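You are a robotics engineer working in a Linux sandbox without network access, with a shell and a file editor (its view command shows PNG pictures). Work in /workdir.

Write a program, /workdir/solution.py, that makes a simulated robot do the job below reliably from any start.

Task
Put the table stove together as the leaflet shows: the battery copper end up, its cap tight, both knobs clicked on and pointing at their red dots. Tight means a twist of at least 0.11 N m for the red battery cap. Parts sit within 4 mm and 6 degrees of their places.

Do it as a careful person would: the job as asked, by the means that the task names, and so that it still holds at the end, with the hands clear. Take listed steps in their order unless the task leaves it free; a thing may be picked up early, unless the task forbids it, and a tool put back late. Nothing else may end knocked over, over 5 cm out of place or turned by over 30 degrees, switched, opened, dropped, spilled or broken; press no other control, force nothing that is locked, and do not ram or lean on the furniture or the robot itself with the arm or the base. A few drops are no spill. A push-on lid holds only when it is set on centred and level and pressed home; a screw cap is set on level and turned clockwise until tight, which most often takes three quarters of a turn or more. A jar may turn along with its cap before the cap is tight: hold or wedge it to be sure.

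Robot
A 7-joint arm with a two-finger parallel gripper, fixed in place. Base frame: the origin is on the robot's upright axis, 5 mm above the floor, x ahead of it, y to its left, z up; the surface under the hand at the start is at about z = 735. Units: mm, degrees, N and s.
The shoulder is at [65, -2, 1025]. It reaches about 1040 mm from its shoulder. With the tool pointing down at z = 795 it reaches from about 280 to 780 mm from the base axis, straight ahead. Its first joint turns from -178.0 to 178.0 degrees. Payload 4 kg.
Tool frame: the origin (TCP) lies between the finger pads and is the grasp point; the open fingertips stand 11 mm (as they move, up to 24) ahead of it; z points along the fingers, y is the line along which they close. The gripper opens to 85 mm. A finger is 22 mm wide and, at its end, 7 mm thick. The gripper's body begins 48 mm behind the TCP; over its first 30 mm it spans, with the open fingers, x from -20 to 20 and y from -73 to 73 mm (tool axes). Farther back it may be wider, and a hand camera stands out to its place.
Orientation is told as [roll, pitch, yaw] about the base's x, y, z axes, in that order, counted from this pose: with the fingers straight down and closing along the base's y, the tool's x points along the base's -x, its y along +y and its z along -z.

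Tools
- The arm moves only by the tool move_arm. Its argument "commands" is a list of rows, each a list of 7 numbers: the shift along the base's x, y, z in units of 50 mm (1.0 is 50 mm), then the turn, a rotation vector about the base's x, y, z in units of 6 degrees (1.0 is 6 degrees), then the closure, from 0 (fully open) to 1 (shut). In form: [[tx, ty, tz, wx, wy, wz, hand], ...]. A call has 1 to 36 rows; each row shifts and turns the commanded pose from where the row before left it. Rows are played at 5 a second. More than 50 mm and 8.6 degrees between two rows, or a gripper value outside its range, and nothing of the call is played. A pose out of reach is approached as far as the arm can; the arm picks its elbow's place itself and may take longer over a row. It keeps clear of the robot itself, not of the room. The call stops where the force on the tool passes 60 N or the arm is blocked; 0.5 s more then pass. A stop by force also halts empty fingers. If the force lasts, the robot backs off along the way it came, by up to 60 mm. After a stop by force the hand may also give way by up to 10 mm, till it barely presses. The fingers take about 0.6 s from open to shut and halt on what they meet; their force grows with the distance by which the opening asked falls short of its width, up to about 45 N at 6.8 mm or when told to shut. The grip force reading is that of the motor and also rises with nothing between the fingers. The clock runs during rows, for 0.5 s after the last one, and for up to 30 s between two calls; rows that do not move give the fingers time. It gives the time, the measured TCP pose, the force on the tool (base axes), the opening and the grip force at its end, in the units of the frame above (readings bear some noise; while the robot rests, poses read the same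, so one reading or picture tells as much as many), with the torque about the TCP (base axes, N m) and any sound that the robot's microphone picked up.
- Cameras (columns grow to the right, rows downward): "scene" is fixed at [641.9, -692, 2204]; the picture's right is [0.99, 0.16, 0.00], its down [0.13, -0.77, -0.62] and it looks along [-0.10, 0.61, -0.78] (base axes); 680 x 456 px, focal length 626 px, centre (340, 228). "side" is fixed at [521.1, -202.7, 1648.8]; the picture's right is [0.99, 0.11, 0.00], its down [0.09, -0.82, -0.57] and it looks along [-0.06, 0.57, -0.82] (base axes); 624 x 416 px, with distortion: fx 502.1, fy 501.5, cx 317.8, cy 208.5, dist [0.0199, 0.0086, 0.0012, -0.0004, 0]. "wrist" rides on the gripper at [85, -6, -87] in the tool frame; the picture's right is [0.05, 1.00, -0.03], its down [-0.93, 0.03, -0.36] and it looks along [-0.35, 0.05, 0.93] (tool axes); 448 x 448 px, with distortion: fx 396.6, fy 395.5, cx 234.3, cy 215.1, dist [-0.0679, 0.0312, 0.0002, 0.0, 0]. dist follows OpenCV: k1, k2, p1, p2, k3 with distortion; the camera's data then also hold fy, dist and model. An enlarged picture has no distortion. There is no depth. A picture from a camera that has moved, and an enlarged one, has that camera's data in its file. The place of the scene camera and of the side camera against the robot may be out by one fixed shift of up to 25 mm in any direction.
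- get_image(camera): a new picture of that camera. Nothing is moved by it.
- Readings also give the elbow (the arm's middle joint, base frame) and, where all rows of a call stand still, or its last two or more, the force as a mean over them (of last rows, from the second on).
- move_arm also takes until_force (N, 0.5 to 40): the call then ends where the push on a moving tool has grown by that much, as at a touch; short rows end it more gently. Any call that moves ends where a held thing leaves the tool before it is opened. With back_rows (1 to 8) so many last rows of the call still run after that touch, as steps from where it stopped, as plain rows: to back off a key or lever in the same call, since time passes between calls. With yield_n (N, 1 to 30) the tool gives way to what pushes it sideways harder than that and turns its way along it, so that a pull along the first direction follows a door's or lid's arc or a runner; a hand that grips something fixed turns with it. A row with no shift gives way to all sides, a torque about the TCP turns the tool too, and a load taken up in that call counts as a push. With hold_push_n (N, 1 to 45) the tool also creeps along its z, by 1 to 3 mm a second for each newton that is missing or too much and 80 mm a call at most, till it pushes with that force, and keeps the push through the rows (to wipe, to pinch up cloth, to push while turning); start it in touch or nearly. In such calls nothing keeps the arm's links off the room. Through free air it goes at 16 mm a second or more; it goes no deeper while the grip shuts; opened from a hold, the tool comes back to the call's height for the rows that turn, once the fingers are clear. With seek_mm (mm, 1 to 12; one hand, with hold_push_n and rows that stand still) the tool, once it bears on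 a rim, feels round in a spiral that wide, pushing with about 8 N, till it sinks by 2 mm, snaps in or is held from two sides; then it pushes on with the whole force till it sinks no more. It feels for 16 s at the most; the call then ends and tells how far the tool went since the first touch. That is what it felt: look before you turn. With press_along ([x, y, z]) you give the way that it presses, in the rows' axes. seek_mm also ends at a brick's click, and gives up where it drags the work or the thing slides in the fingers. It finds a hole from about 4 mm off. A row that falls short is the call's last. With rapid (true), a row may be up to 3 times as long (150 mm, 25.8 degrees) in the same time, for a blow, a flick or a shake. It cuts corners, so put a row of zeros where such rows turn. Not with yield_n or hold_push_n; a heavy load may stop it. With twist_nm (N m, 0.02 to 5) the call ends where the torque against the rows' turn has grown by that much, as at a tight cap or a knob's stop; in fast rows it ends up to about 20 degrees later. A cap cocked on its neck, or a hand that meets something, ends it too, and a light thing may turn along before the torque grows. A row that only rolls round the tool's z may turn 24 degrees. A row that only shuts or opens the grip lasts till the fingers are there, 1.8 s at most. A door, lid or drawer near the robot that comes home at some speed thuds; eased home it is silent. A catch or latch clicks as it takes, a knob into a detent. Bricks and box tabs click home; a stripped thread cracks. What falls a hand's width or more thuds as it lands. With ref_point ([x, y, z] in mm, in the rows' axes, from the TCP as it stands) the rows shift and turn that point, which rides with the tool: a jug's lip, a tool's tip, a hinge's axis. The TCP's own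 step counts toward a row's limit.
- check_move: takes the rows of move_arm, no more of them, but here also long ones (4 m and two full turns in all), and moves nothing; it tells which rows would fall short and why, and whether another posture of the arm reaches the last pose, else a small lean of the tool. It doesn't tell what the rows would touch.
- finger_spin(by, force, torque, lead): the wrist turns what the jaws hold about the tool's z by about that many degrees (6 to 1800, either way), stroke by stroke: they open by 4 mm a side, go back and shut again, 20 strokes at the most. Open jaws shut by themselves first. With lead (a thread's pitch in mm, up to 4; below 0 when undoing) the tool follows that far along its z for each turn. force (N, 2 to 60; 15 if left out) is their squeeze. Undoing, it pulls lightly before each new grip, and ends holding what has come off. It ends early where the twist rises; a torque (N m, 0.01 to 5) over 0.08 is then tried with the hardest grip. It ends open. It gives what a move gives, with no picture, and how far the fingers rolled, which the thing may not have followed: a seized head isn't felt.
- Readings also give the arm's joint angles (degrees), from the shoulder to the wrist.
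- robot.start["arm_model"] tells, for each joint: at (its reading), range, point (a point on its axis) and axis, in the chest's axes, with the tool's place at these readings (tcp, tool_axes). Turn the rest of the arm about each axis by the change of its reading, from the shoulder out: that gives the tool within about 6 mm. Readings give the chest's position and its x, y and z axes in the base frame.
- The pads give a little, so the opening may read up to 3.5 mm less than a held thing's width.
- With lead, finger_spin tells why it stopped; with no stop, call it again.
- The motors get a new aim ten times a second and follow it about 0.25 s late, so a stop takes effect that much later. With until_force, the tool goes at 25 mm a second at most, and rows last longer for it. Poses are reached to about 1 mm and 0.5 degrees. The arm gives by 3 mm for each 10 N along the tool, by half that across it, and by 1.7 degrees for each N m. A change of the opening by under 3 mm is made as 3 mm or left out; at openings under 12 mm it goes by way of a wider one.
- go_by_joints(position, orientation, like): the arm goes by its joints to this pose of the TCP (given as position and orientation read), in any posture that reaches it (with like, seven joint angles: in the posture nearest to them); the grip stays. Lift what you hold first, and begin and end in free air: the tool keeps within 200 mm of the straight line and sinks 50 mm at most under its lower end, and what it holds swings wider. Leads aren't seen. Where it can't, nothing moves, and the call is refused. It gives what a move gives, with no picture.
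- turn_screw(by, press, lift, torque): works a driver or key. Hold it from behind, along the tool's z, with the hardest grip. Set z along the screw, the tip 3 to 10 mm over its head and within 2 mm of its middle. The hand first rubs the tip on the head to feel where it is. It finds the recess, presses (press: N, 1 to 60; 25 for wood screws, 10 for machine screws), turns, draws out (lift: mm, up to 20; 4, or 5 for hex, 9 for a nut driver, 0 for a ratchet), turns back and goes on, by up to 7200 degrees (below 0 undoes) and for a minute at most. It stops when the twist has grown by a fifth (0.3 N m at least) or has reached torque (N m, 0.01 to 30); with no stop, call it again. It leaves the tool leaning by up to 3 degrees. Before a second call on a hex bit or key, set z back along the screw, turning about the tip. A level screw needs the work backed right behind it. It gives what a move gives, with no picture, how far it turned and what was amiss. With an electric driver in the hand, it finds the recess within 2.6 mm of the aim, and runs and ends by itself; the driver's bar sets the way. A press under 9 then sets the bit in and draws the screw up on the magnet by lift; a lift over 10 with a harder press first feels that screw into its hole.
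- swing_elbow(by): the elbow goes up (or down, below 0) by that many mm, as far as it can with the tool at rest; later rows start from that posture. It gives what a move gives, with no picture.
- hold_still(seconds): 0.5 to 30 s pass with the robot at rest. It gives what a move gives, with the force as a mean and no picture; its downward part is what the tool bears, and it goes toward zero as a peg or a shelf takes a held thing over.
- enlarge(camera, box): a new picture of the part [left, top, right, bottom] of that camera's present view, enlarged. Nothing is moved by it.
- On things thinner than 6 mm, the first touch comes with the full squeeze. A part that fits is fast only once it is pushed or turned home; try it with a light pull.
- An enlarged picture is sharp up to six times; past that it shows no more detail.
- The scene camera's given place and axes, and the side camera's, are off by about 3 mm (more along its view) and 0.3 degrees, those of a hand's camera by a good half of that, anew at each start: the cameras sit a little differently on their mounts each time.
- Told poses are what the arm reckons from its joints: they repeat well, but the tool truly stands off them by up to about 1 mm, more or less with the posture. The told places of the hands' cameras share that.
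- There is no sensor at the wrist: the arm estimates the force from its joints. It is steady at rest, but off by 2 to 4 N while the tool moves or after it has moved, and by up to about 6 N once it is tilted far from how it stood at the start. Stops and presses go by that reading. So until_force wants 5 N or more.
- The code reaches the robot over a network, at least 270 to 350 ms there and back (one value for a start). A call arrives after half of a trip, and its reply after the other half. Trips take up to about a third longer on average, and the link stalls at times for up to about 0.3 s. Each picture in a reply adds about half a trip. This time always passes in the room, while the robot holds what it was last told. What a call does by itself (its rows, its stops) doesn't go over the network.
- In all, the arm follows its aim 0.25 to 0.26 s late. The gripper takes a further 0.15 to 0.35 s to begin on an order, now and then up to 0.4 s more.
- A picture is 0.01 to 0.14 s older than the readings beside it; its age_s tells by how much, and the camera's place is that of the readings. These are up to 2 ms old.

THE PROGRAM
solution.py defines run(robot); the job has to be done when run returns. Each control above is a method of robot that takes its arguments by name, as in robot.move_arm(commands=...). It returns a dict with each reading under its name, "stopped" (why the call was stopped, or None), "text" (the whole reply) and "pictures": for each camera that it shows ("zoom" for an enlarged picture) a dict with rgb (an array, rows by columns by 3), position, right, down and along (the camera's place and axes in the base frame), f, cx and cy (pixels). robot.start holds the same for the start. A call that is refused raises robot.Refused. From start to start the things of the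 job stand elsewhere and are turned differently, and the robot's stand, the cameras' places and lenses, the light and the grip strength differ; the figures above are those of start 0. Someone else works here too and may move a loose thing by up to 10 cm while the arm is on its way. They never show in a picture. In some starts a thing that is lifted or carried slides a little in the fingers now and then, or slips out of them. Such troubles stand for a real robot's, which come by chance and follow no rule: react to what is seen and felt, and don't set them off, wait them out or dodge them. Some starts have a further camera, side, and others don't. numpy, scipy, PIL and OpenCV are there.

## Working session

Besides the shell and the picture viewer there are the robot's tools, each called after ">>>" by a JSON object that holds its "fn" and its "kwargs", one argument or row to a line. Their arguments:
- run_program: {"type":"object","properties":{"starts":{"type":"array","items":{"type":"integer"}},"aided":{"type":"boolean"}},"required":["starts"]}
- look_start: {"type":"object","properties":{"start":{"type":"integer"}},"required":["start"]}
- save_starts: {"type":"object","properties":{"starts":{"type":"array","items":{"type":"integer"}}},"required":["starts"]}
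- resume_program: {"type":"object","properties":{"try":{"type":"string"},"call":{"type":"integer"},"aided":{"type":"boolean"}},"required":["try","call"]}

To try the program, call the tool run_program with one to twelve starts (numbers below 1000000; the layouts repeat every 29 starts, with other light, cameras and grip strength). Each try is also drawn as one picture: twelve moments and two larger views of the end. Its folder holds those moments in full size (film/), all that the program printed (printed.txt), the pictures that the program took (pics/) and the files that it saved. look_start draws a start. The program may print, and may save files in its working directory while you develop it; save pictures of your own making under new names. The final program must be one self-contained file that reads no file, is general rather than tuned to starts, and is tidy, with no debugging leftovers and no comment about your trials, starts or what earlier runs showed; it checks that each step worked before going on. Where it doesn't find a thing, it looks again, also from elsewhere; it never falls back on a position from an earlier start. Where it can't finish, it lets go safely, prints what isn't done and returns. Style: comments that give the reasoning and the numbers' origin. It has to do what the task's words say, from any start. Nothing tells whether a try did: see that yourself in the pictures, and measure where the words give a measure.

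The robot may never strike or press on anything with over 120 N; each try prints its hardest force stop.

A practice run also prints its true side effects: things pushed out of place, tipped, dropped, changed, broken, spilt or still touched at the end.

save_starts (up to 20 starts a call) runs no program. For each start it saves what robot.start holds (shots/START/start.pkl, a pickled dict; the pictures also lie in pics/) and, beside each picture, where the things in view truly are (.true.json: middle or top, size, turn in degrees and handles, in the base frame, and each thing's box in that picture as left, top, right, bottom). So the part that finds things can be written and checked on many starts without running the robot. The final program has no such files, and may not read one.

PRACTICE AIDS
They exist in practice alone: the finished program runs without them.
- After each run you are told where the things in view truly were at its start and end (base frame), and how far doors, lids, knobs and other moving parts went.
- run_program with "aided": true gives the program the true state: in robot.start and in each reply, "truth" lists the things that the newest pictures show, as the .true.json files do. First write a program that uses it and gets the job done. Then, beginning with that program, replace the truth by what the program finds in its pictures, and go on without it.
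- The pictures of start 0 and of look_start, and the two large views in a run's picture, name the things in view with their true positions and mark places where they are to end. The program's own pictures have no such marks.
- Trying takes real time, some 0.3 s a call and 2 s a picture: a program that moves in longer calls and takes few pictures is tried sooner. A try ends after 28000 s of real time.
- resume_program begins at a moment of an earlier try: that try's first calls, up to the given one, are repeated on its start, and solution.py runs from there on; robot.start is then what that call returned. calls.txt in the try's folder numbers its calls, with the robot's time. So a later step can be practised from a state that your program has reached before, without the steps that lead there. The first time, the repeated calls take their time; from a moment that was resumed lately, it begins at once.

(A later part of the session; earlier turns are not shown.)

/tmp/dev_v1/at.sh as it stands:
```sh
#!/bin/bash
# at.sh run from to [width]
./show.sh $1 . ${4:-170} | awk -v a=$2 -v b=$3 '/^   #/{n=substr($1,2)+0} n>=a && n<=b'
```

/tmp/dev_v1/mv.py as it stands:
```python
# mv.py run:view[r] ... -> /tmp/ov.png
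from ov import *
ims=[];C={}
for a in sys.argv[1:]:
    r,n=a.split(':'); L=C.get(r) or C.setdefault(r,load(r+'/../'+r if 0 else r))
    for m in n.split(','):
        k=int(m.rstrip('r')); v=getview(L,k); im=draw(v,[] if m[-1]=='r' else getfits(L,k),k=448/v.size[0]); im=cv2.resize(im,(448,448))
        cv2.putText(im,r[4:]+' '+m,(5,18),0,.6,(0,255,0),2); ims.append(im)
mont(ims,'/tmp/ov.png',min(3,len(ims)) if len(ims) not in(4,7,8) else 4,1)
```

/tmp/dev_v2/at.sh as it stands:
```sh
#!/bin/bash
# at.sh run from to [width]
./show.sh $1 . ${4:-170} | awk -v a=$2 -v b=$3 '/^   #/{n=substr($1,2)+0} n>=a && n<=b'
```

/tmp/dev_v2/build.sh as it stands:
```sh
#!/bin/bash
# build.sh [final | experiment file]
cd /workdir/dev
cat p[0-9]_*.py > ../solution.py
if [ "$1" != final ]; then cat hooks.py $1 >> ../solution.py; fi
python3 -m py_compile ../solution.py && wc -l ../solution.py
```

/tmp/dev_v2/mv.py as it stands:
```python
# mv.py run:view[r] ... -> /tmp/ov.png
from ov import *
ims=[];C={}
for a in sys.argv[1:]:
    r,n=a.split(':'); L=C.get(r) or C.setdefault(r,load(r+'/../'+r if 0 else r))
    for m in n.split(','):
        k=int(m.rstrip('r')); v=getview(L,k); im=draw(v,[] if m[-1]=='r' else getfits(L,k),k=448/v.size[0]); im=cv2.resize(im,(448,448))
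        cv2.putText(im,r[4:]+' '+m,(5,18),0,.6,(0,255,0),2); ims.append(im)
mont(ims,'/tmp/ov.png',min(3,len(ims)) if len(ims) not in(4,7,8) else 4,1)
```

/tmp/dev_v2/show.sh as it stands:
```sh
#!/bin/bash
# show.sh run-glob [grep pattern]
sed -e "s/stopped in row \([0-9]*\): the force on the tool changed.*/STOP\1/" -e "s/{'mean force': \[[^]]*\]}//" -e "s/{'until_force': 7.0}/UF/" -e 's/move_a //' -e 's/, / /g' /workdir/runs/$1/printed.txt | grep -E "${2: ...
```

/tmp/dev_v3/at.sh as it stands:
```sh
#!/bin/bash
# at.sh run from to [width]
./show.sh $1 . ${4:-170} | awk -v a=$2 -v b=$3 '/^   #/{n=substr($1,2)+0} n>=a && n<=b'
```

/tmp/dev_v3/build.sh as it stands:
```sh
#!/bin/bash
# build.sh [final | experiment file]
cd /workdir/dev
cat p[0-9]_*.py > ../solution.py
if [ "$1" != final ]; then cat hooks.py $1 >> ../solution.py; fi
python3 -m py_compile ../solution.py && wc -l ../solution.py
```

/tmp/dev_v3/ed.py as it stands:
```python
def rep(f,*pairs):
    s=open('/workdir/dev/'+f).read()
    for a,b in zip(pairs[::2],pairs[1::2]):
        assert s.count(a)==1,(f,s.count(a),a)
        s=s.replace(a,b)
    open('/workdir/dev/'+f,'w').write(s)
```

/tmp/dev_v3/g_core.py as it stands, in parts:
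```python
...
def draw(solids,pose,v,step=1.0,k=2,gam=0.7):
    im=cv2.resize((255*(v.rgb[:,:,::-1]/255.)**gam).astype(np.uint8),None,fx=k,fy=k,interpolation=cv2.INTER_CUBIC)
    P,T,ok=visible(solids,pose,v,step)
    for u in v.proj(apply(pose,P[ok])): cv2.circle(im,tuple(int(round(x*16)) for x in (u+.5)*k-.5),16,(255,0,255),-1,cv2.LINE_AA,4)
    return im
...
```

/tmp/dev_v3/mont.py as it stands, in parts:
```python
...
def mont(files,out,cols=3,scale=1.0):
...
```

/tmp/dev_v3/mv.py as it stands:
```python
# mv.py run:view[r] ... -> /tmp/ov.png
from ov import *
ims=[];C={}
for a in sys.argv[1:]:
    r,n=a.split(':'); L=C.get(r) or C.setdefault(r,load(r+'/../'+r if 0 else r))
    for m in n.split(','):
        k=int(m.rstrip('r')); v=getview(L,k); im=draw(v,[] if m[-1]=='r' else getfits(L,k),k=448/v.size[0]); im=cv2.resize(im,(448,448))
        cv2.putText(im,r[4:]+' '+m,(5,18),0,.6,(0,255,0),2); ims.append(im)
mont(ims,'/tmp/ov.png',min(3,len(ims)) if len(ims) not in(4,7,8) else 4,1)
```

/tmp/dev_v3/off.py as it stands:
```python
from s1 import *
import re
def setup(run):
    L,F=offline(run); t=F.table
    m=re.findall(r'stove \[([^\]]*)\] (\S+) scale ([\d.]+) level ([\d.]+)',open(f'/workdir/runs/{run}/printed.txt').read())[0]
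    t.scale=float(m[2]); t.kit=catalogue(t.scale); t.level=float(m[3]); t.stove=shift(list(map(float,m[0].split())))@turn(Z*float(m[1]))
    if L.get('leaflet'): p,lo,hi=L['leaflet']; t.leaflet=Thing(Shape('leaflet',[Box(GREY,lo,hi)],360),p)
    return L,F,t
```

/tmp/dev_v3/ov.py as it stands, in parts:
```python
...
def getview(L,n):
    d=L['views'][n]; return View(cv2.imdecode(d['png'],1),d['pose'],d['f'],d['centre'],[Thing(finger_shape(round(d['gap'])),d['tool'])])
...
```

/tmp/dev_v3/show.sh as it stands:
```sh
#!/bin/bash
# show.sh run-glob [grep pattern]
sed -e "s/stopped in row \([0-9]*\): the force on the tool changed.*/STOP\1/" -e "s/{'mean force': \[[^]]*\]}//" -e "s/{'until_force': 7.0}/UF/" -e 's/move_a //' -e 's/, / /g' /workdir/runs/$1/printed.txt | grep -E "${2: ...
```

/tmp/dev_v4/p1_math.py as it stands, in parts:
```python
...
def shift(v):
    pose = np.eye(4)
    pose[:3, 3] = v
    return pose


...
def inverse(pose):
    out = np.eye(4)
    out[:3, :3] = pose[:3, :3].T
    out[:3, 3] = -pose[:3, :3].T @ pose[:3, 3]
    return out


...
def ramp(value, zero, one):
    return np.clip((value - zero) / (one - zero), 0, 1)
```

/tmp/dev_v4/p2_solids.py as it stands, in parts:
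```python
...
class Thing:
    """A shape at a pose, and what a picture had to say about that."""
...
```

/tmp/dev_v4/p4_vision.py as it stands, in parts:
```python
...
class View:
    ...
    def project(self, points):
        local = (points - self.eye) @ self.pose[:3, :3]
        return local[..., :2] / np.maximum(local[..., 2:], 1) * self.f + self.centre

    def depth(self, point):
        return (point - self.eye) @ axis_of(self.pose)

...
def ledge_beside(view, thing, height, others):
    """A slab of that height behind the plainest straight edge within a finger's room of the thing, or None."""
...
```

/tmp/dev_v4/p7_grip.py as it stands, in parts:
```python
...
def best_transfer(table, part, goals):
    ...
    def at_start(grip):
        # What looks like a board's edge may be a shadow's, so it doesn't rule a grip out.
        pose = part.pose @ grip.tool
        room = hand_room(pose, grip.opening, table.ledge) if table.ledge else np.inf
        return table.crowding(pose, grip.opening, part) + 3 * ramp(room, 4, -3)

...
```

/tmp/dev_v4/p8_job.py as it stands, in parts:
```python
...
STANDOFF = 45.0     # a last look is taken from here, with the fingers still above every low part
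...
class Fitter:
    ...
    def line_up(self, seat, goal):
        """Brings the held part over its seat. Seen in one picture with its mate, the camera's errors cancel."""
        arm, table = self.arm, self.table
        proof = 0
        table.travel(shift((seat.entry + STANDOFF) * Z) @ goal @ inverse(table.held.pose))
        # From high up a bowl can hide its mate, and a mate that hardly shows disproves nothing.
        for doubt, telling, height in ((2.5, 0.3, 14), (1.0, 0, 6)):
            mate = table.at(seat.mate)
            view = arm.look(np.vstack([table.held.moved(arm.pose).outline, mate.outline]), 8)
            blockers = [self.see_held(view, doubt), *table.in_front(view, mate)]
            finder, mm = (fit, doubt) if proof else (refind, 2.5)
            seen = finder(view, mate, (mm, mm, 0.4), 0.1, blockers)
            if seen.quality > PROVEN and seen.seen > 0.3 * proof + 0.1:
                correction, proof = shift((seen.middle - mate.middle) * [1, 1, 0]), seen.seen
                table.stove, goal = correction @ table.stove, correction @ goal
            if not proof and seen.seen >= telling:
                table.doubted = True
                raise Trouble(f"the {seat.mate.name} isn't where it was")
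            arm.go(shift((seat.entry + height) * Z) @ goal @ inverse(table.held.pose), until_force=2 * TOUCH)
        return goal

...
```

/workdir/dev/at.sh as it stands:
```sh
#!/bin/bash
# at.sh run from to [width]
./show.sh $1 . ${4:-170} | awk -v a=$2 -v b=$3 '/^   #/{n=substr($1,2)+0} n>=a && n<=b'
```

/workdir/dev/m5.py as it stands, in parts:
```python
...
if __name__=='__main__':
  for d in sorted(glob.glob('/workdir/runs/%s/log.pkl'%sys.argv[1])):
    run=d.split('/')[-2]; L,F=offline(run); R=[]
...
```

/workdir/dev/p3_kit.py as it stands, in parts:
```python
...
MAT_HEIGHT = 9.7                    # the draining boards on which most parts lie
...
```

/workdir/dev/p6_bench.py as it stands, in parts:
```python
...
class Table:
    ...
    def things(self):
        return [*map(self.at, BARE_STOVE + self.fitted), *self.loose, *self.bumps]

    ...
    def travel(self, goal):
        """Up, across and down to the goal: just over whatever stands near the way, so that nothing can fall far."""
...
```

```bash
cd /workdir/dev; ./at.sh 020_start19 260 264 200 | grep -v "search"; echo; ./at.sh 020_start19 265 300 200 | grep -E "^>|stove|line_up|see_held"; echo; ./at.sh 020_start23 94 98 200; ./at.sh 020_start23 99 140 200 | grep -E "^>|stove \[|line_up|see_held"; grep -E "^  stove" ../runs/020_start19/printed.txt ../runs/020_start23/printed.txt | cut -c1-230
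```

```text
   #260 488.5 n1  p[620.6 80.2 796.5] o[0.0 12.2 112.6] F[-0.7 -0.1 1.2] T[0.13 -0.33 0.19] g11.6/44.9 j[ 22  48 -75]  
   #261 490.2 n1 {'until_force': 14.0} p[620.4 81.0 816.6] o[0.0 12.2 112.6] F[-0.9 -0.2 -0.1] T[-0.06 -0.3 0.13] g11.6/44.9 j[ 23  50 -75]  
   #262 495.1 n20  p[302.9 315.9 903.3] o[-0.1 12.1 -132.9] F[-1.4 -1.5 0.9] T[0.25 -0.05 0.07] g11.6/44.5 j[-12  33 -14]  
  v81 see_held knob q0.72 s0.70 c1.0 at[304.7 317.4 876.1] tilt 0.3 d[ 0.9  0.5 -0.8] [-0.3  0.3 -0. ] err[-1.3 -0.6  0.1] truetilt 0
  v81 line_up spindle q0.00 s0.00 c1.0 at[305.2 315.8 813.6] tilt 0.0 d[0. 0. 0.] [0. 0. 0.] 
  v81 line_up spindle q0.19 s0.18 c0.0 at[308.3 314.8 813.6] tilt 0.0 d[-2.9 -1.   0. ] [-0.  0. -0.] 
  v81 line_up spindle q0.20 s0.49 c0.0 at[305.7 320.  813.6] tilt 0.0 d[-2.6 -1.   0. ] [-0.  0.  0.] 
  v81 line_up spindle q0.35 s0.25 c0.0 at[302.3 320.4 813.6] tilt 0.0 d[ 0.1 -0.6  0. ] [ 0. -0.  0.] 
  v81 line_up spindle q0.00 s0.00 c1.0 at[299.2 315.8 813.6] tilt 0.0 d[0. 0. 0.] [0. 0. 0.] 
  v81 line_up spindle q0.00 s0.00 c1.0 at[302.2 310.6 813.6] tilt 0.0 d[0. 0. 0.] [0. 0. 0.] 
  v81 line_up spindle q0.00 s0.00 c1.0 at[308.2 310.6 813.6] tilt 0.0 d[0. 0. 0.] [0. 0. 0.] 
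   #264 498.0 n2 {'until_force': 14.0} p[303.7 314.0 872.6] o[0.1 12.5 -132.4] F[0.0 -0.4 0.2] T[0.14 0.13 0.24] g11.6/44.4 j[-10  26 -16]  
  v82 see_held knob q0.73 s0.68 c1.0 at[305.3 315.4 845.5] tilt 0.1 d[-0.4 -0.2  0.1] [-0.  0. -0.] err[-0.7 -0.6  0.5] truetilt 0
  v82 line_up spindle q0.00 s0.00 c1.0 at[305.2 315.8 813.6] tilt 0.0 d[0. 0. 0.] [0. 0. 0.] 
  v82 line_up spindle q0.00 s0.00 c1.0 at[311.2 315.8 813.6] tilt 0.0 d[0. 0. 0.] [0. 0. 0.] 
  v82 line_up spindle q0.00 s0.00 c1.0 at[308.2 321.  813.6] tilt 0.0 d[0. 0. 0.] [0. 0. 0.] 
  v82 line_up spindle q0.00 s0.00 c1.0 at[302.2 321.  813.6] tilt 0.0 d[0. 0. 0.] [0. 0. 0.] 
  v82 line_up spindle q0.00 s0.00 c1.0 at[299.2 315.8 813.6] tilt 0.0 d[0. 0. 0.] [0. 0. 0.] 
  v82 line_up spindle q0.00 s0.00 c1.0 at[302.2 310.6 813.6] tilt 0.0 d[0. 0. 0.] [0. 0. 0.] 
  v82 line_up spindle q0.00 s0.00 c1.0 at[308.2 310.6 813.6] tilt 0.0 d[0. 0. 0.] [0. 0. 0.] 
knob: the spindle isn't where it was

> set_aside  #267
> find_stove  #297
  stove [329.2 409.2 807.9] -42.9 7.6s
> measure_stove #297

   #94 176.3 n13 UF p[239.6 442.4 839.5] o[-0.1 18.1 -75.3] F[-3.4 -0.1 -0.2] T[-0.43 -0.38 0.34] g55.2/42.4 j[-23  24  43] STOP8
   #95 178.1 n1 {'until_force': 14.0} p[239.4 442.9 862.0] o[-0.1 18.1 -75.3] F[-0.7 0.5 -2.6] T[-0.02 -0.23 -0.19] g55.2/42.5 j[-24  28  43]  
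   #96 179.8 n4  p[239.7 442.6 888.8] o[0.4 18.1 -74.6] F[-1.7 0.9 -2.2] T[0.0 -0.31 -0.09] g55.2/42.3 j[-25  32  43]  
  v27 see_held large burner head q0.84 s0.95 c1.0 at[239.1 445.7 871.9] tilt 0.5 d[ 0.  -0.5 -0.2] [-0.1 -0.  -0. ] err[ 1.1 -1.3 -0.1] truetilt 1
  v27 line_up boss q0.73 s0.08 c1.0 at[238.9 444.9 806.5] tilt 0.0 d[ 0.1 -1.   0. ] [-0. -0. -0.] 
   #98 182.7 n2 {'until_force': 14.0} p[239.0 442.4 857.0] o[-0.1 18.0 -75.1] F[-2.4 1.2 -1.2] T[-0.06 -0.28 0.38] g55.2/42.4 j[-24  27  43]  
  v28 see_held large burner head q0.83 s0.96 c1.0 at[238.4 445.8 840.5] tilt 0.2 d[0.1 0.4 0.4] [ 0. -0.  0.] err[ 0.4 -0.2 -0.5] truetilt 0
  v28 line_up boss q0.90 s0.10 c1.0 at[238.8 445.2 806.5] tilt 0.0 d[ 0.1 -0.7  0. ] [ 0. -0. -0.] 
large burner head: the boss isn't where it was
> set_aside  #101
> find_stove  #131
  stove [303.6 497.5 795.6] 59.8 15.2s
> measure_stove #131
  stove [303.5 497.1 795.6] 59.8 scale 1.0440 level 734.0 [{'name': 'table stove' 'centre': [303.0 497.0 776.0] 'size': [317.0 234.0 83.0] 'yaw': 60.0 'tilt': 0 'foot_top_z': [734.0 818.0]}]
> list_parts  #137
../runs/020_start19/printed.txt:  stove [325.3 410.5 799. ] -43.3 8.4s
../runs/020_start19/printed.txt:  stove [329.4 407.9 807.9] -42.6 scale 1.0245 level 747.5 [{'name': 'table stove', 'centre': [329.0, 408.0, 788.0], 'size': [312.0, 230.0, 82.0], 'yaw': -43.0, 'tilt': 0, 'foot_top_z': [747.0, 829.
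../runs/020_start19/printed.txt:  stove [329.2 409.2 807.9] -42.9 7.6s
../runs/020_start19/printed.txt:  stove [329.2 408.9 807.9] -42.9 scale 1.0245 level 747.5 [{'name': 'table stove', 'centre': [329.0, 408.0, 788.0], 'size': [312.0, 230.0, 82.0], 'yaw': -43.0, 'tilt': 0, 'foot_top_z': [747.0, 829.
../runs/020_start23/printed.txt:  stove [304.9 496.2 799. ] 60.1 4.7s
../runs/020_start23/printed.txt:  stove [303.4 496.9 795.6] 60.0 scale 1.0440 level 734.0 [{'name': 'table stove', 'centre': [303.0, 497.0, 776.0], 'size': [317.0, 234.0, 83.0], 'yaw': 60.0, 'tilt': 0, 'foot_top_z': [734.0, 818.0]
../runs/020_start23/printed.txt:  stove [303.6 497.5 795.6] 59.8 15.2s
../runs/020_start23/printed.txt:  stove [303.5 497.1 795.6] 59.8 scale 1.0440 level 734.0 [{'name': 'table stove', 'centre': [303.0, 497.0, 776.0], 'size': [317.0, 234.0, 83.0], 'yaw': 60.0, 'tilt': 0, 'foot_top_z': [734.0, 818.0]
```

```bash
cd /workdir/dev; ./at.sh 020_start21 112 138 200 | grep -v search; echo; ./at.sh 020_start26 112 128 200 | grep -v search
```

```text
   #112 198.2 swing_ n0 {'by': 300} p[690.7 274.6 909.8] o[-0.1 0.1 75.1] F[-1.0 1.0 0.0] T[-0.12 -0.06 -0.05] g66.8/0.1 j[  25   91 -122]  {'out of reach approached as far as the arm can': 'row 1'}
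   #113 199.7 n1  p[690.6 274.7 909.7] o[-0.1 0.1 75.1] F[-1.2 1.0 -0.1] T[-0.12 -0.09 -0.05] g85.3/0.0 j[  25   91 -122]  
  v33 measure_part small burner head q0.91 s1.00 c1.0 at[709.8 302.  753.8] tilt 0.4 d[-0.   0.4 -0.9] [-0.3  0.6  0. ] err[ 0.8  1.  -1.2] truetilt 0
> plan  #115
  plan 0.8s ('cost 0.01' 'width 43.0' 'lean pick 0 drop 0' array([-0.   0.  25.1]))
   #116 206.2 n14  p[709.5 302.4 814.6] o[0.0 0.0 150.2] F[-2.1 1.6 -0.6] T[-0.34 -0.38 -0.02] g55.2/0.0 j[ 15  86 -52]  
  v34 pick small burner head q0.86 s1.00 c1.0 at[708.1 301.2 753.8] tilt 0.3 d[-1.5 -0.5 -0.5] [ 0.1  0.3 -0. ] err[-0.9  0.2 -1.2] truetilt 0
   #118 209.6 n3 UF p[708.5 301.3 773.7] o[0.1 0.1 149.6] F[-2.3 1.2 5.6] T[-0.36 -0.06 0.01] g55.6/1.2 j[ 15  80 -52]  
small burner head: the fingers didn't get down to the small burner head
   #119 211.4 n1  p[708.4 301.4 773.4] o[0.1 0.0 149.6] F[-1.4 1.9 1.1] T[-0.29 -0.17 0.05] g59.2/0.2 j[ 15  81 -52]  
   #120 212.8 n3  p[708.2 300.7 819.2] o[0.0 0.0 149.6] F[-1.0 1.4 -0.4] T[-0.25 -0.08 -0.13] g59.2/0.0 j[ 15  86 -52]  
   #121 216.3 n13  p[692.3 277.6 915.3] o[0.0 -0.2 74.7] F[-1.9 1.5 -0.9] T[-0.25 -0.21 -0.2] g59.2/0.1 j[  22   93 -124]  
   #122 217.7 n1  p[692.4 277.5 914.9] o[0.0 -0.2 74.7] F[-1.9 1.5 -0.9] T[-0.24 -0.2 -0.21] g85.3/0.2 j[  22   93 -124]  
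  v36 measure_part small burner head q0.91 s1.00 c1.0 at[709.9 302.2 753.6] tilt 0.4 d[-0.1  0.4 -0.5] [-0.5  0.4  0. ] err[ 0.9  1.2 -1.4] truetilt 0
> plan  #124
  plan 1.0s ('cost 0.01' 'width 43.0' 'lean pick 0 drop 0' array([-0.  -0.  25.1]))
   #125 226.1 n21  p[709.6 301.0 814.9] o[0.2 0.2 -149.4] F[-0.7 0.9 0.8] T[-0.2 -0.11 -0.07] g55.2/0.0 j[ 6 85  7]  
  v37 pick small burner head q0.87 s1.00 c1.0 at[708.3 300.3 753.7] tilt 0.4 d[-1.4 -1.6 -0.6] [-0.2  0.3  0. ] err[-0.7 -0.7 -1.3] truetilt 0
   #127 229.6 n3 UF p[708.4 300.4 773.9] o[0.2 0.0 -149.5] F[-3.6 0.5 6.4] T[-0.39 -0.25 -0.02] g55.6/1.1 j[ 6 80  7]  
small burner head: the fingers didn't get down to the small burner head
   #128 231.5 n1  p[708.0 300.5 773.9] o[0.3 -0.1 -149.5] F[-1.7 0.8 0.9] T[-0.1 -0.23 0.02] g59.2/0.0 j[ 6 80  7]  
   #129 233.1 n3  p[707.8 300.5 818.8] o[0.3 -0.1 -149.5] F[0.2 0.4 -1.1] T[-0.13 0.09 -0.16] g59.2/0.0 j[ 6 86  7]  
   #130 235.3 n6  p[700.8 289.4 917.4] o[1.2 14.9 -149.9] F[-1.3 2.4 1.2] T[-0.24 -0.07 -0.16] g59.2/0.1 j[ 5 60  9]  
   #131 236.7 n1  p[701.0 289.4 917.6] o[1.2 14.9 -149.9] F[-1.2 2.4 1.1] T[-0.25 -0.06 -0.17] g85.3/0.1 j[ 5 60  9]  
  v39 measure_part small burner head q0.87 s1.00 c1.0 at[708.2 300.  753.4] tilt 0.5 d[ 0.9  0.6 -1.9] [ 3.7 -9.7 -0.1] err[-0.8 -1.  -1.6] truetilt 0
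> plan  #133
  plan 1.1s ('cost 2.32' 'width 43.0' 'lean pick 42 drop 42' array([  2.7 -10.1  26.2]))
   #134 244.0 n15  p[718.5 260.7 804.8] o[0.1 42.0 -74.8] F[0.3 0.2 -3.3] T[0.39 0.23 -0.09] g55.2/0.1 j[-30  82 101]  
  v40 pick small burner head q0.93 s1.00 c1.0 at[709.3 300.1 753.5] tilt 0.1 d[ 0.9  0.1 -0.9] [ 0.  -0.1  0. ] err[ 0.3 -0.9 -1.5] truetilt 0
   #136 247.5 n3 UF p[712.9 290.2 770.3] o[0.1 42.0 -74.8] F[0.1 0.6 -1.2] T[0.29 0.08 -0.01] g55.2/0.2 j[-30  78 101]  
   #137 249.4 n1  p[713.1 290.0 770.8] o[0.1 42.0 -74.8] F[0.2 0.5 -0.9] T[0.26 0.09 -0.01] g42.4/39.8 j[-30  78 101]  
   #138 251.0 n1 {'until_force': 14.0} p[713.1 290.7 790.4] o[0.1 41.9 -74.8] F[0.5 1.2 -4.2] T[0.45 0.26 -0.06] g42.4/39.2 j[-30  79 100]  

   #112 199.3 n11  p[213.3 545.7 903.5] o[0.0 -0.3 -135.1] F[0.6 -0.9 0.9] T[0.16 0.11 0.0] g54.0/0.0 j[  1  67 -29]  
   #113 200.8 n1  p[213.5 545.7 903.7] o[0.0 -0.2 -135.1] F[0.7 -0.8 1.0] T[0.13 0.09 0.0] g84.8/0.0 j[  1  67 -29]  
  v35 measure_part large flame ring q0.84 s1.00 c1.0 at[178.9 524.3 746.2] tilt 0.2 d[-0.   0.   0.1] [ 0.7 -0.3 -0. ] err[-1.1 -0.7  1.2] truetilt 0
> plan  #115
  plan 0.8s ('cost 0.00' 'width 52.9' 'lean pick 0 drop 0' array([-0.  -0.  23.4]))
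   #116 205.2 n6  p[178.7 524.4 809.4] o[0.0 -0.2 -135.1] F[-0.8 0.4 1.3] T[-0.15 -0.13 0.05] g64.8/0.0 j[  0  50 -32]  
  v36 pick large flame ring q0.88 s1.00 c1.0 at[179.4 524.6 746. ] tilt 0.2 d[ 0.5  0.3 -0.2] [-0.1  0.1  0. ] err[-0.6 -0.4  1. ] truetilt 0
   #118 208.8 n3 UF p[179.2 526.1 767.6] o[-0.6 0.5 -134.7] F[-0.2 -2.0 6.7] T[0.45 0.28 0.09] g65.6/1.8 j[  0  43 -31]  
large flame ring: the fingers didn't get down to the large flame ring
   #119 211.6 n1  p[179.4 526.0 768.0] o[-0.7 0.5 -134.7] F[0.4 -0.9 0.7] T[0.07 0.04 -0.05] g70.0/0.0 j[  0  43 -31]  
   #120 213.1 n3  p[179.7 525.5 812.7] o[-0.7 0.5 -134.7] F[-1.2 -1.0 0.2] T[0.13 -0.21 -0.08] g70.0/0.0 j[  0  49 -32]  
   #121 215.2 n6  p[215.9 547.6 911.4] o[0.1 0.4 -134.7] F[0.3 -0.4 1.3] T[0.09 0.07 -0.09] g70.0/0.0 j[  0  67 -29]  
   #122 216.7 n1  p[215.8 547.5 911.2] o[0.1 0.4 -134.7] F[0.3 -0.5 1.2] T[0.12 0.07 -0.09] g84.8/0.0 j[  0  67 -29]  
  v38 measure_part large flame ring q0.87 s1.00 c1.0 at[163.7 574.2 746.2] tilt 0.2 d[0.2 0.1 0.5] [ 0.2 -0.5  0. ] err[-0.3 -0.8  1.2] truetilt 0
> plan  #124
  plan 0.8s ('cost 0.01' 'width 52.9' 'lean pick 0 drop 0' array([-0.  -0.  23.4]))
   #125 221.5 n6  p[163.6 574.4 808.7] o[-0.1 -0.1 -134.8] F[-0.1 -1.0 0.2] T[0.15 -0.09 -0.01] g64.8/0.0 j[  0  56 -35]  
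  v39 pick large flame ring q0.87 s1.00 c1.0 at[163.9 574.1 745.7] tilt 0.2 d[ 0.2 -0.1 -0.5] [-0.1  0.1 -0. ] err[-0.1 -0.9  0.7] truetilt 0
   #127 224.9 n3 UF p[164.3 574.1 763.3] o[-0.1 -0.1 -135.3] F[-0.2 -0.2 1.4] T[0.05 0.03 0.03] g64.8/0.0 j[  0  51 -35]  
   #128 226.9 n1  p[164.3 574.2 763.6] o[-0.1 -0.1 -135.3] F[-0.6 -1.6 1.3] T[0.25 -0.03 0.05] g52.8/50.3 j[  0  51 -35]  
```

```bash
cd /workdir/dev; export OMP_NUM_THREADS=1 OPENBLAS_NUM_THREADS=1; python3 mv.py 020_start19:81,82 020_start21:32r,35r 020_start23:25,26; ./at.sh 020_start23 84 94 200 | grep -v search; ./at.sh 020_start19 300 345 200 | grep -E "plan|line_up|see_held"
```

```text
   #85 159.4 n3 UF p[160.9 756.7 766.1] o[-3.2 6.2 -106.1] F[-2.2 -0.5 0.5] T[-0.02 -0.06 0.05] g68.0/0.2 j[-19  79 -10]  
   #86 161.4 n1  p[160.8 756.8 765.9] o[-3.2 6.2 -106.1] F[-1.9 -0.6 0.5] T[0.02 -0.05 0.11] g55.2/43.0 j[-19  79 -10]  
   #87 163.2 n1 {'until_force': 14.0} p[160.5 755.7 788.4] o[-3.2 6.2 -106.1] F[-0.9 0.9 -2.3] T[-0.16 -0.3 -0.11] g55.2/43.0 j[-19  82 -10]  
   #88 167.1 n13  p[239.3 440.1 888.2] o[-0.1 18.1 -75.2] F[-1.9 1.1 -2.6] T[-0.03 -0.21 0.06] g55.2/42.7 j[-43  33  26]  
   #89 169.0 swing_ n0 {'by': 300} p[239.7 440.3 888.7] o[0.0 18.2 -75.2] F[-0.1 1.8 -1.7] T[-0.39 -0.09 0.22] g55.2/42.7 j[-25  32  44]  {'out of reach approached as far as the arm can': 'row 1'}
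  v25 see_held large burner head q0.85 s0.96 c1.0 at[239.2 443.5 871.9] tilt 0.3 d[ 0.5 -0.8 -1.4] [ 0.1 -0.  -0. ] err[ 1.2 -0.5 -0.1] truetilt 0
  v25 line_up boss q0.77 s0.14 c1.0 at[238.8 445.9 806.2] tilt 0.0 d[ 0.5  1.7 -0.3] [0. 0. 0.] 
   #91 171.9 n2 {'until_force': 14.0} p[239.5 443.2 857.6] o[-0.1 18.2 -75.3] F[0.8 0.4 -1.5] T[-0.06 -0.01 0.24] g55.2/42.6 j[-24  27  43]  
  v26 see_held large burner head q0.84 s0.99 c1.0 at[238.8 446.8 841. ] tilt 0.1 d[-0.1  0.4  0.1] [-0.1 -0.1  0. ] err[ 0.8 -0.2 -0. ] truetilt 0
  v26 line_up boss q0.88 s0.08 c1.0 at[238.7 445.2 806.5] tilt 0.0 d[-0.1 -0.7  0. ] [ 0. -0. -0.] 
   #93 173.9 n2 {'until_force': 14.0} p[239.6 442.2 848.8] o[-0.1 18.1 -74.8] F[0.0 1.0 -2.3] T[0.01 0.04 0.09] g55.2/43.0 j[-24  26  44]  
   #94 176.3 n13 UF p[239.6 442.4 839.5] o[-0.1 18.1 -75.3] F[-3.4 -0.1 -0.2] T[-0.43 -0.38 0.34] g55.2/42.4 j[-23  24  43] STOP8
> plan  #307
  plan 0.2s ('cost 0.00' 'width 11.4' 'lean pick 0 drop 0' array([ 0.   0.  38.7]))
  v94 see_held knob q0.76 s0.76 c1.0 at[305.8 316.9 875.2] tilt 0.3 d[-0.1 -0.4 -0.9] [ 0.2 -0.2 -0. ] err[-1.2 -0.1  0.2] truetilt 0
  v94 line_up spindle q0.73 s1.00 c0.5 at[305.3 315.9 813.5] tilt 0.0 d[-0.4 -0.8 -0.1] [-0. -0.  0.] 
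  v95 see_held knob q0.77 s0.75 c1.0 at[305.4 315.3 846.7] tilt 0.4 d[-0.   0.   0.5] [-0.1  0.1 -0. ] err[-0.6 -0.7  0.7] truetilt 0
  v95 line_up spindle q0.00 s0.00 c1.0 at[305.3 315.9 813.6] tilt 0.0 d[0. 0. 0.] [0. 0. 0.] 
  v96 see_held knob q0.78 s0.75 c1.0 at[306.  315.5 876.3] tilt 0.4 d[-0.1  0.1 -0.3] [ 0.1 -0.1 -0. ] err[-1.  -0.5  0.3] truetilt 0
  v96 line_up spindle q0.79 s1.00 c0.5 at[305.3 315.8 813.5] tilt 0.0 d[-0.1 -0.1 -0.1] [0. 0. 0.] 
  v97 see_held knob q0.76 s0.74 c1.0 at[305.1 315.8 846. ] tilt 0.4 d[-0.2  0.1  0.7] [-0.1  0.1 -0. ] err[-0.9 -0.2  0. ] truetilt 0
  v97 line_up spindle q0.00 s0.00 c1.0 at[305.3 315.8 813.6] tilt 0.0 d[0. 0. 0.] [0. 0. 0.] 
> plan  #335
  plan 5.4s ('cost 0.00' 'width 13.6' 'lean pick 0 drop 0' array([ 0.   0.  61.3]))
  v102 see_held battery q0.68 s0.85 c0.5 at[365.6 269.  887.2] tilt 0.1 d[-0.7 -1.  -0.9] [0.1 0.2 0. ] err[-1.4 -0.  -0.8] truetilt 0
  v102 line_up well q0.74 s1.00 c1.0 at[366.7 270.  813.4] tilt 0.0 d[ 0.4  0.3 -0.4] [ 0. -0.  0.] 
  v103 see_held battery q0.71 s0.92 c0.6 at[367.  269.6 857.1] tilt 0.2 d[-0.1 -0.2 -0.4] [0.2 0.1 0. ] err[-1.  -0.4  0.1] truetilt 0
  v103 line_up well q0.67 s0.78 c1.0 at[366.8 269.6 813.5] tilt 0.0 d[ 0.1 -0.4 -0.3] [ 0.  0. -0.] 
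```

View /tmp/ov.png

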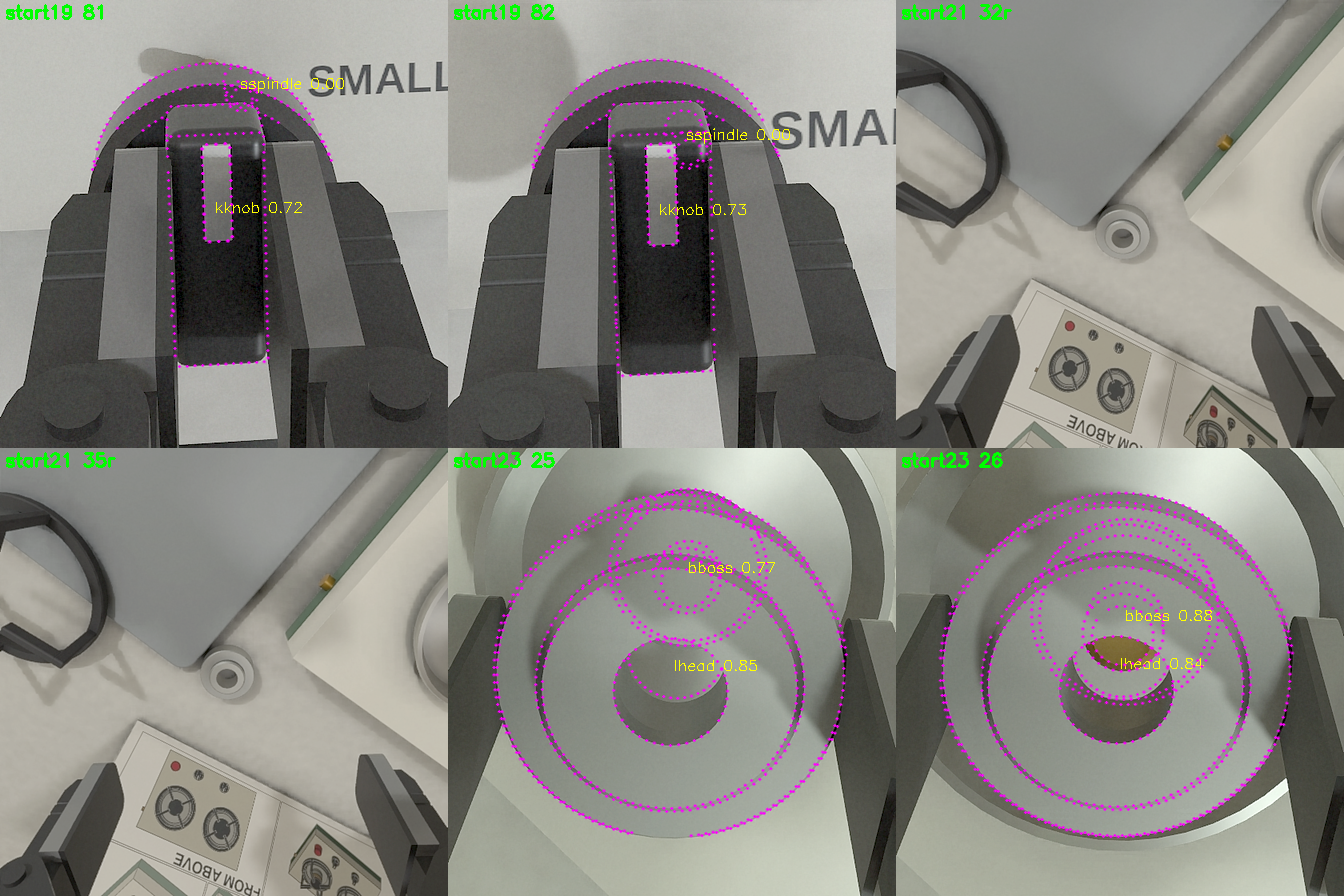

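```bash
cd /workdir/dev; export OMP_NUM_THREADS=1 OPENBLAS_NUM_THREADS=1
python3 - <<'E'
from ed import rep
rep('p8_job.py','''        table.travel(shift((seat.entry + STANDOFF) * Z) @ goal @ inverse(table.held.pose))''','''        table.travel(shift(seat.entry * Z) @ goal @ inverse(table.held.pose) @ shift(-STANDOFF * Z))''')
E
./build.sh
cat > l3.py <<'E'
from off import *
ims=[]
for d in sorted(glob.glob('/workdir/runs/%s/log.pkl'%sys.argv[1])):
    run=d.split('/')[-2]
    try: L,F,t=setup(run)
    except IndexError: continue
    for f in L['fits']:
        if f['tag']=='measure_part' and f['q']>.5:
            th=Thing(t.kit[f['name']],f['pose'])
            if abs(th.foot-t.level)<4:
                v=getview(L,f['view']-1); l=ledge_beside(v,th,MAT_HEIGHT,t.things())
                im=draw(v,[l] if l else [],k=2,label=False); c=(v.project(th.middle)*2).astype(int); r=int((th.shape.radius+32)*v.f/v.depth(th.middle)*2)
                im=cv2.resize(cv2.getRectSubPix(im,(2*r,2*r),tuple(map(float,c))),(160,160)); cv2.putText(im,run[9:]+':'+str(f['view']-1),(2,12),0,.45,(0,255,0),1); ims.append(im)
print(len(ims)); mont(ims,'/tmp/ov.png',9,1)
E
python3 l3.py '0[12][80]*'
```

```text
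1728 ../solution.py
44
```

View /tmp/ov.png

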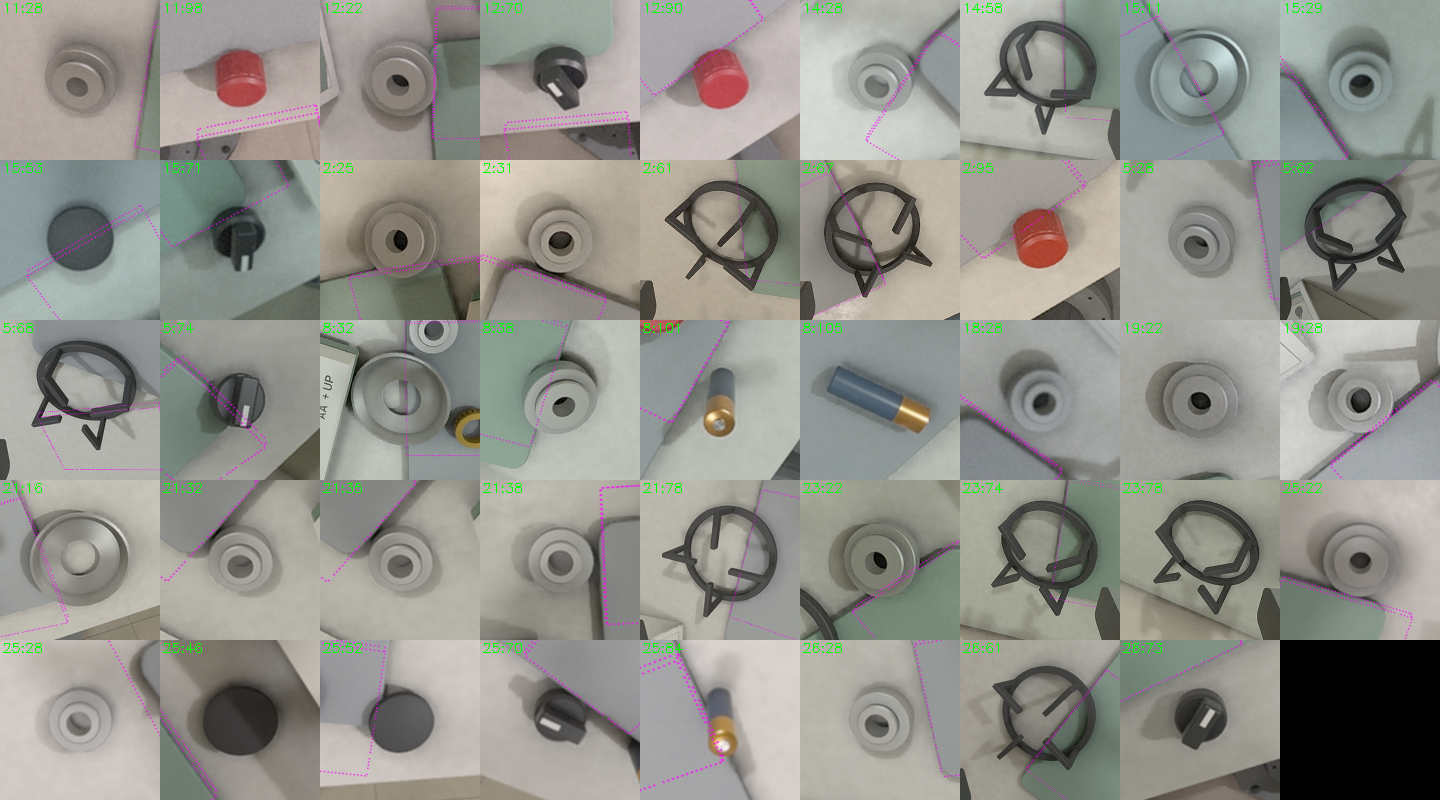

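```bash
cd /workdir/dev; python3 - <<'E'
from ed import rep
rep('p7_grip.py','''+ 3 * ramp(room, 4, -3)''','''+ 5 * ramp(room, 4, -3)''')
E
./build.sh
```

```text
1728 ../solution.py
```

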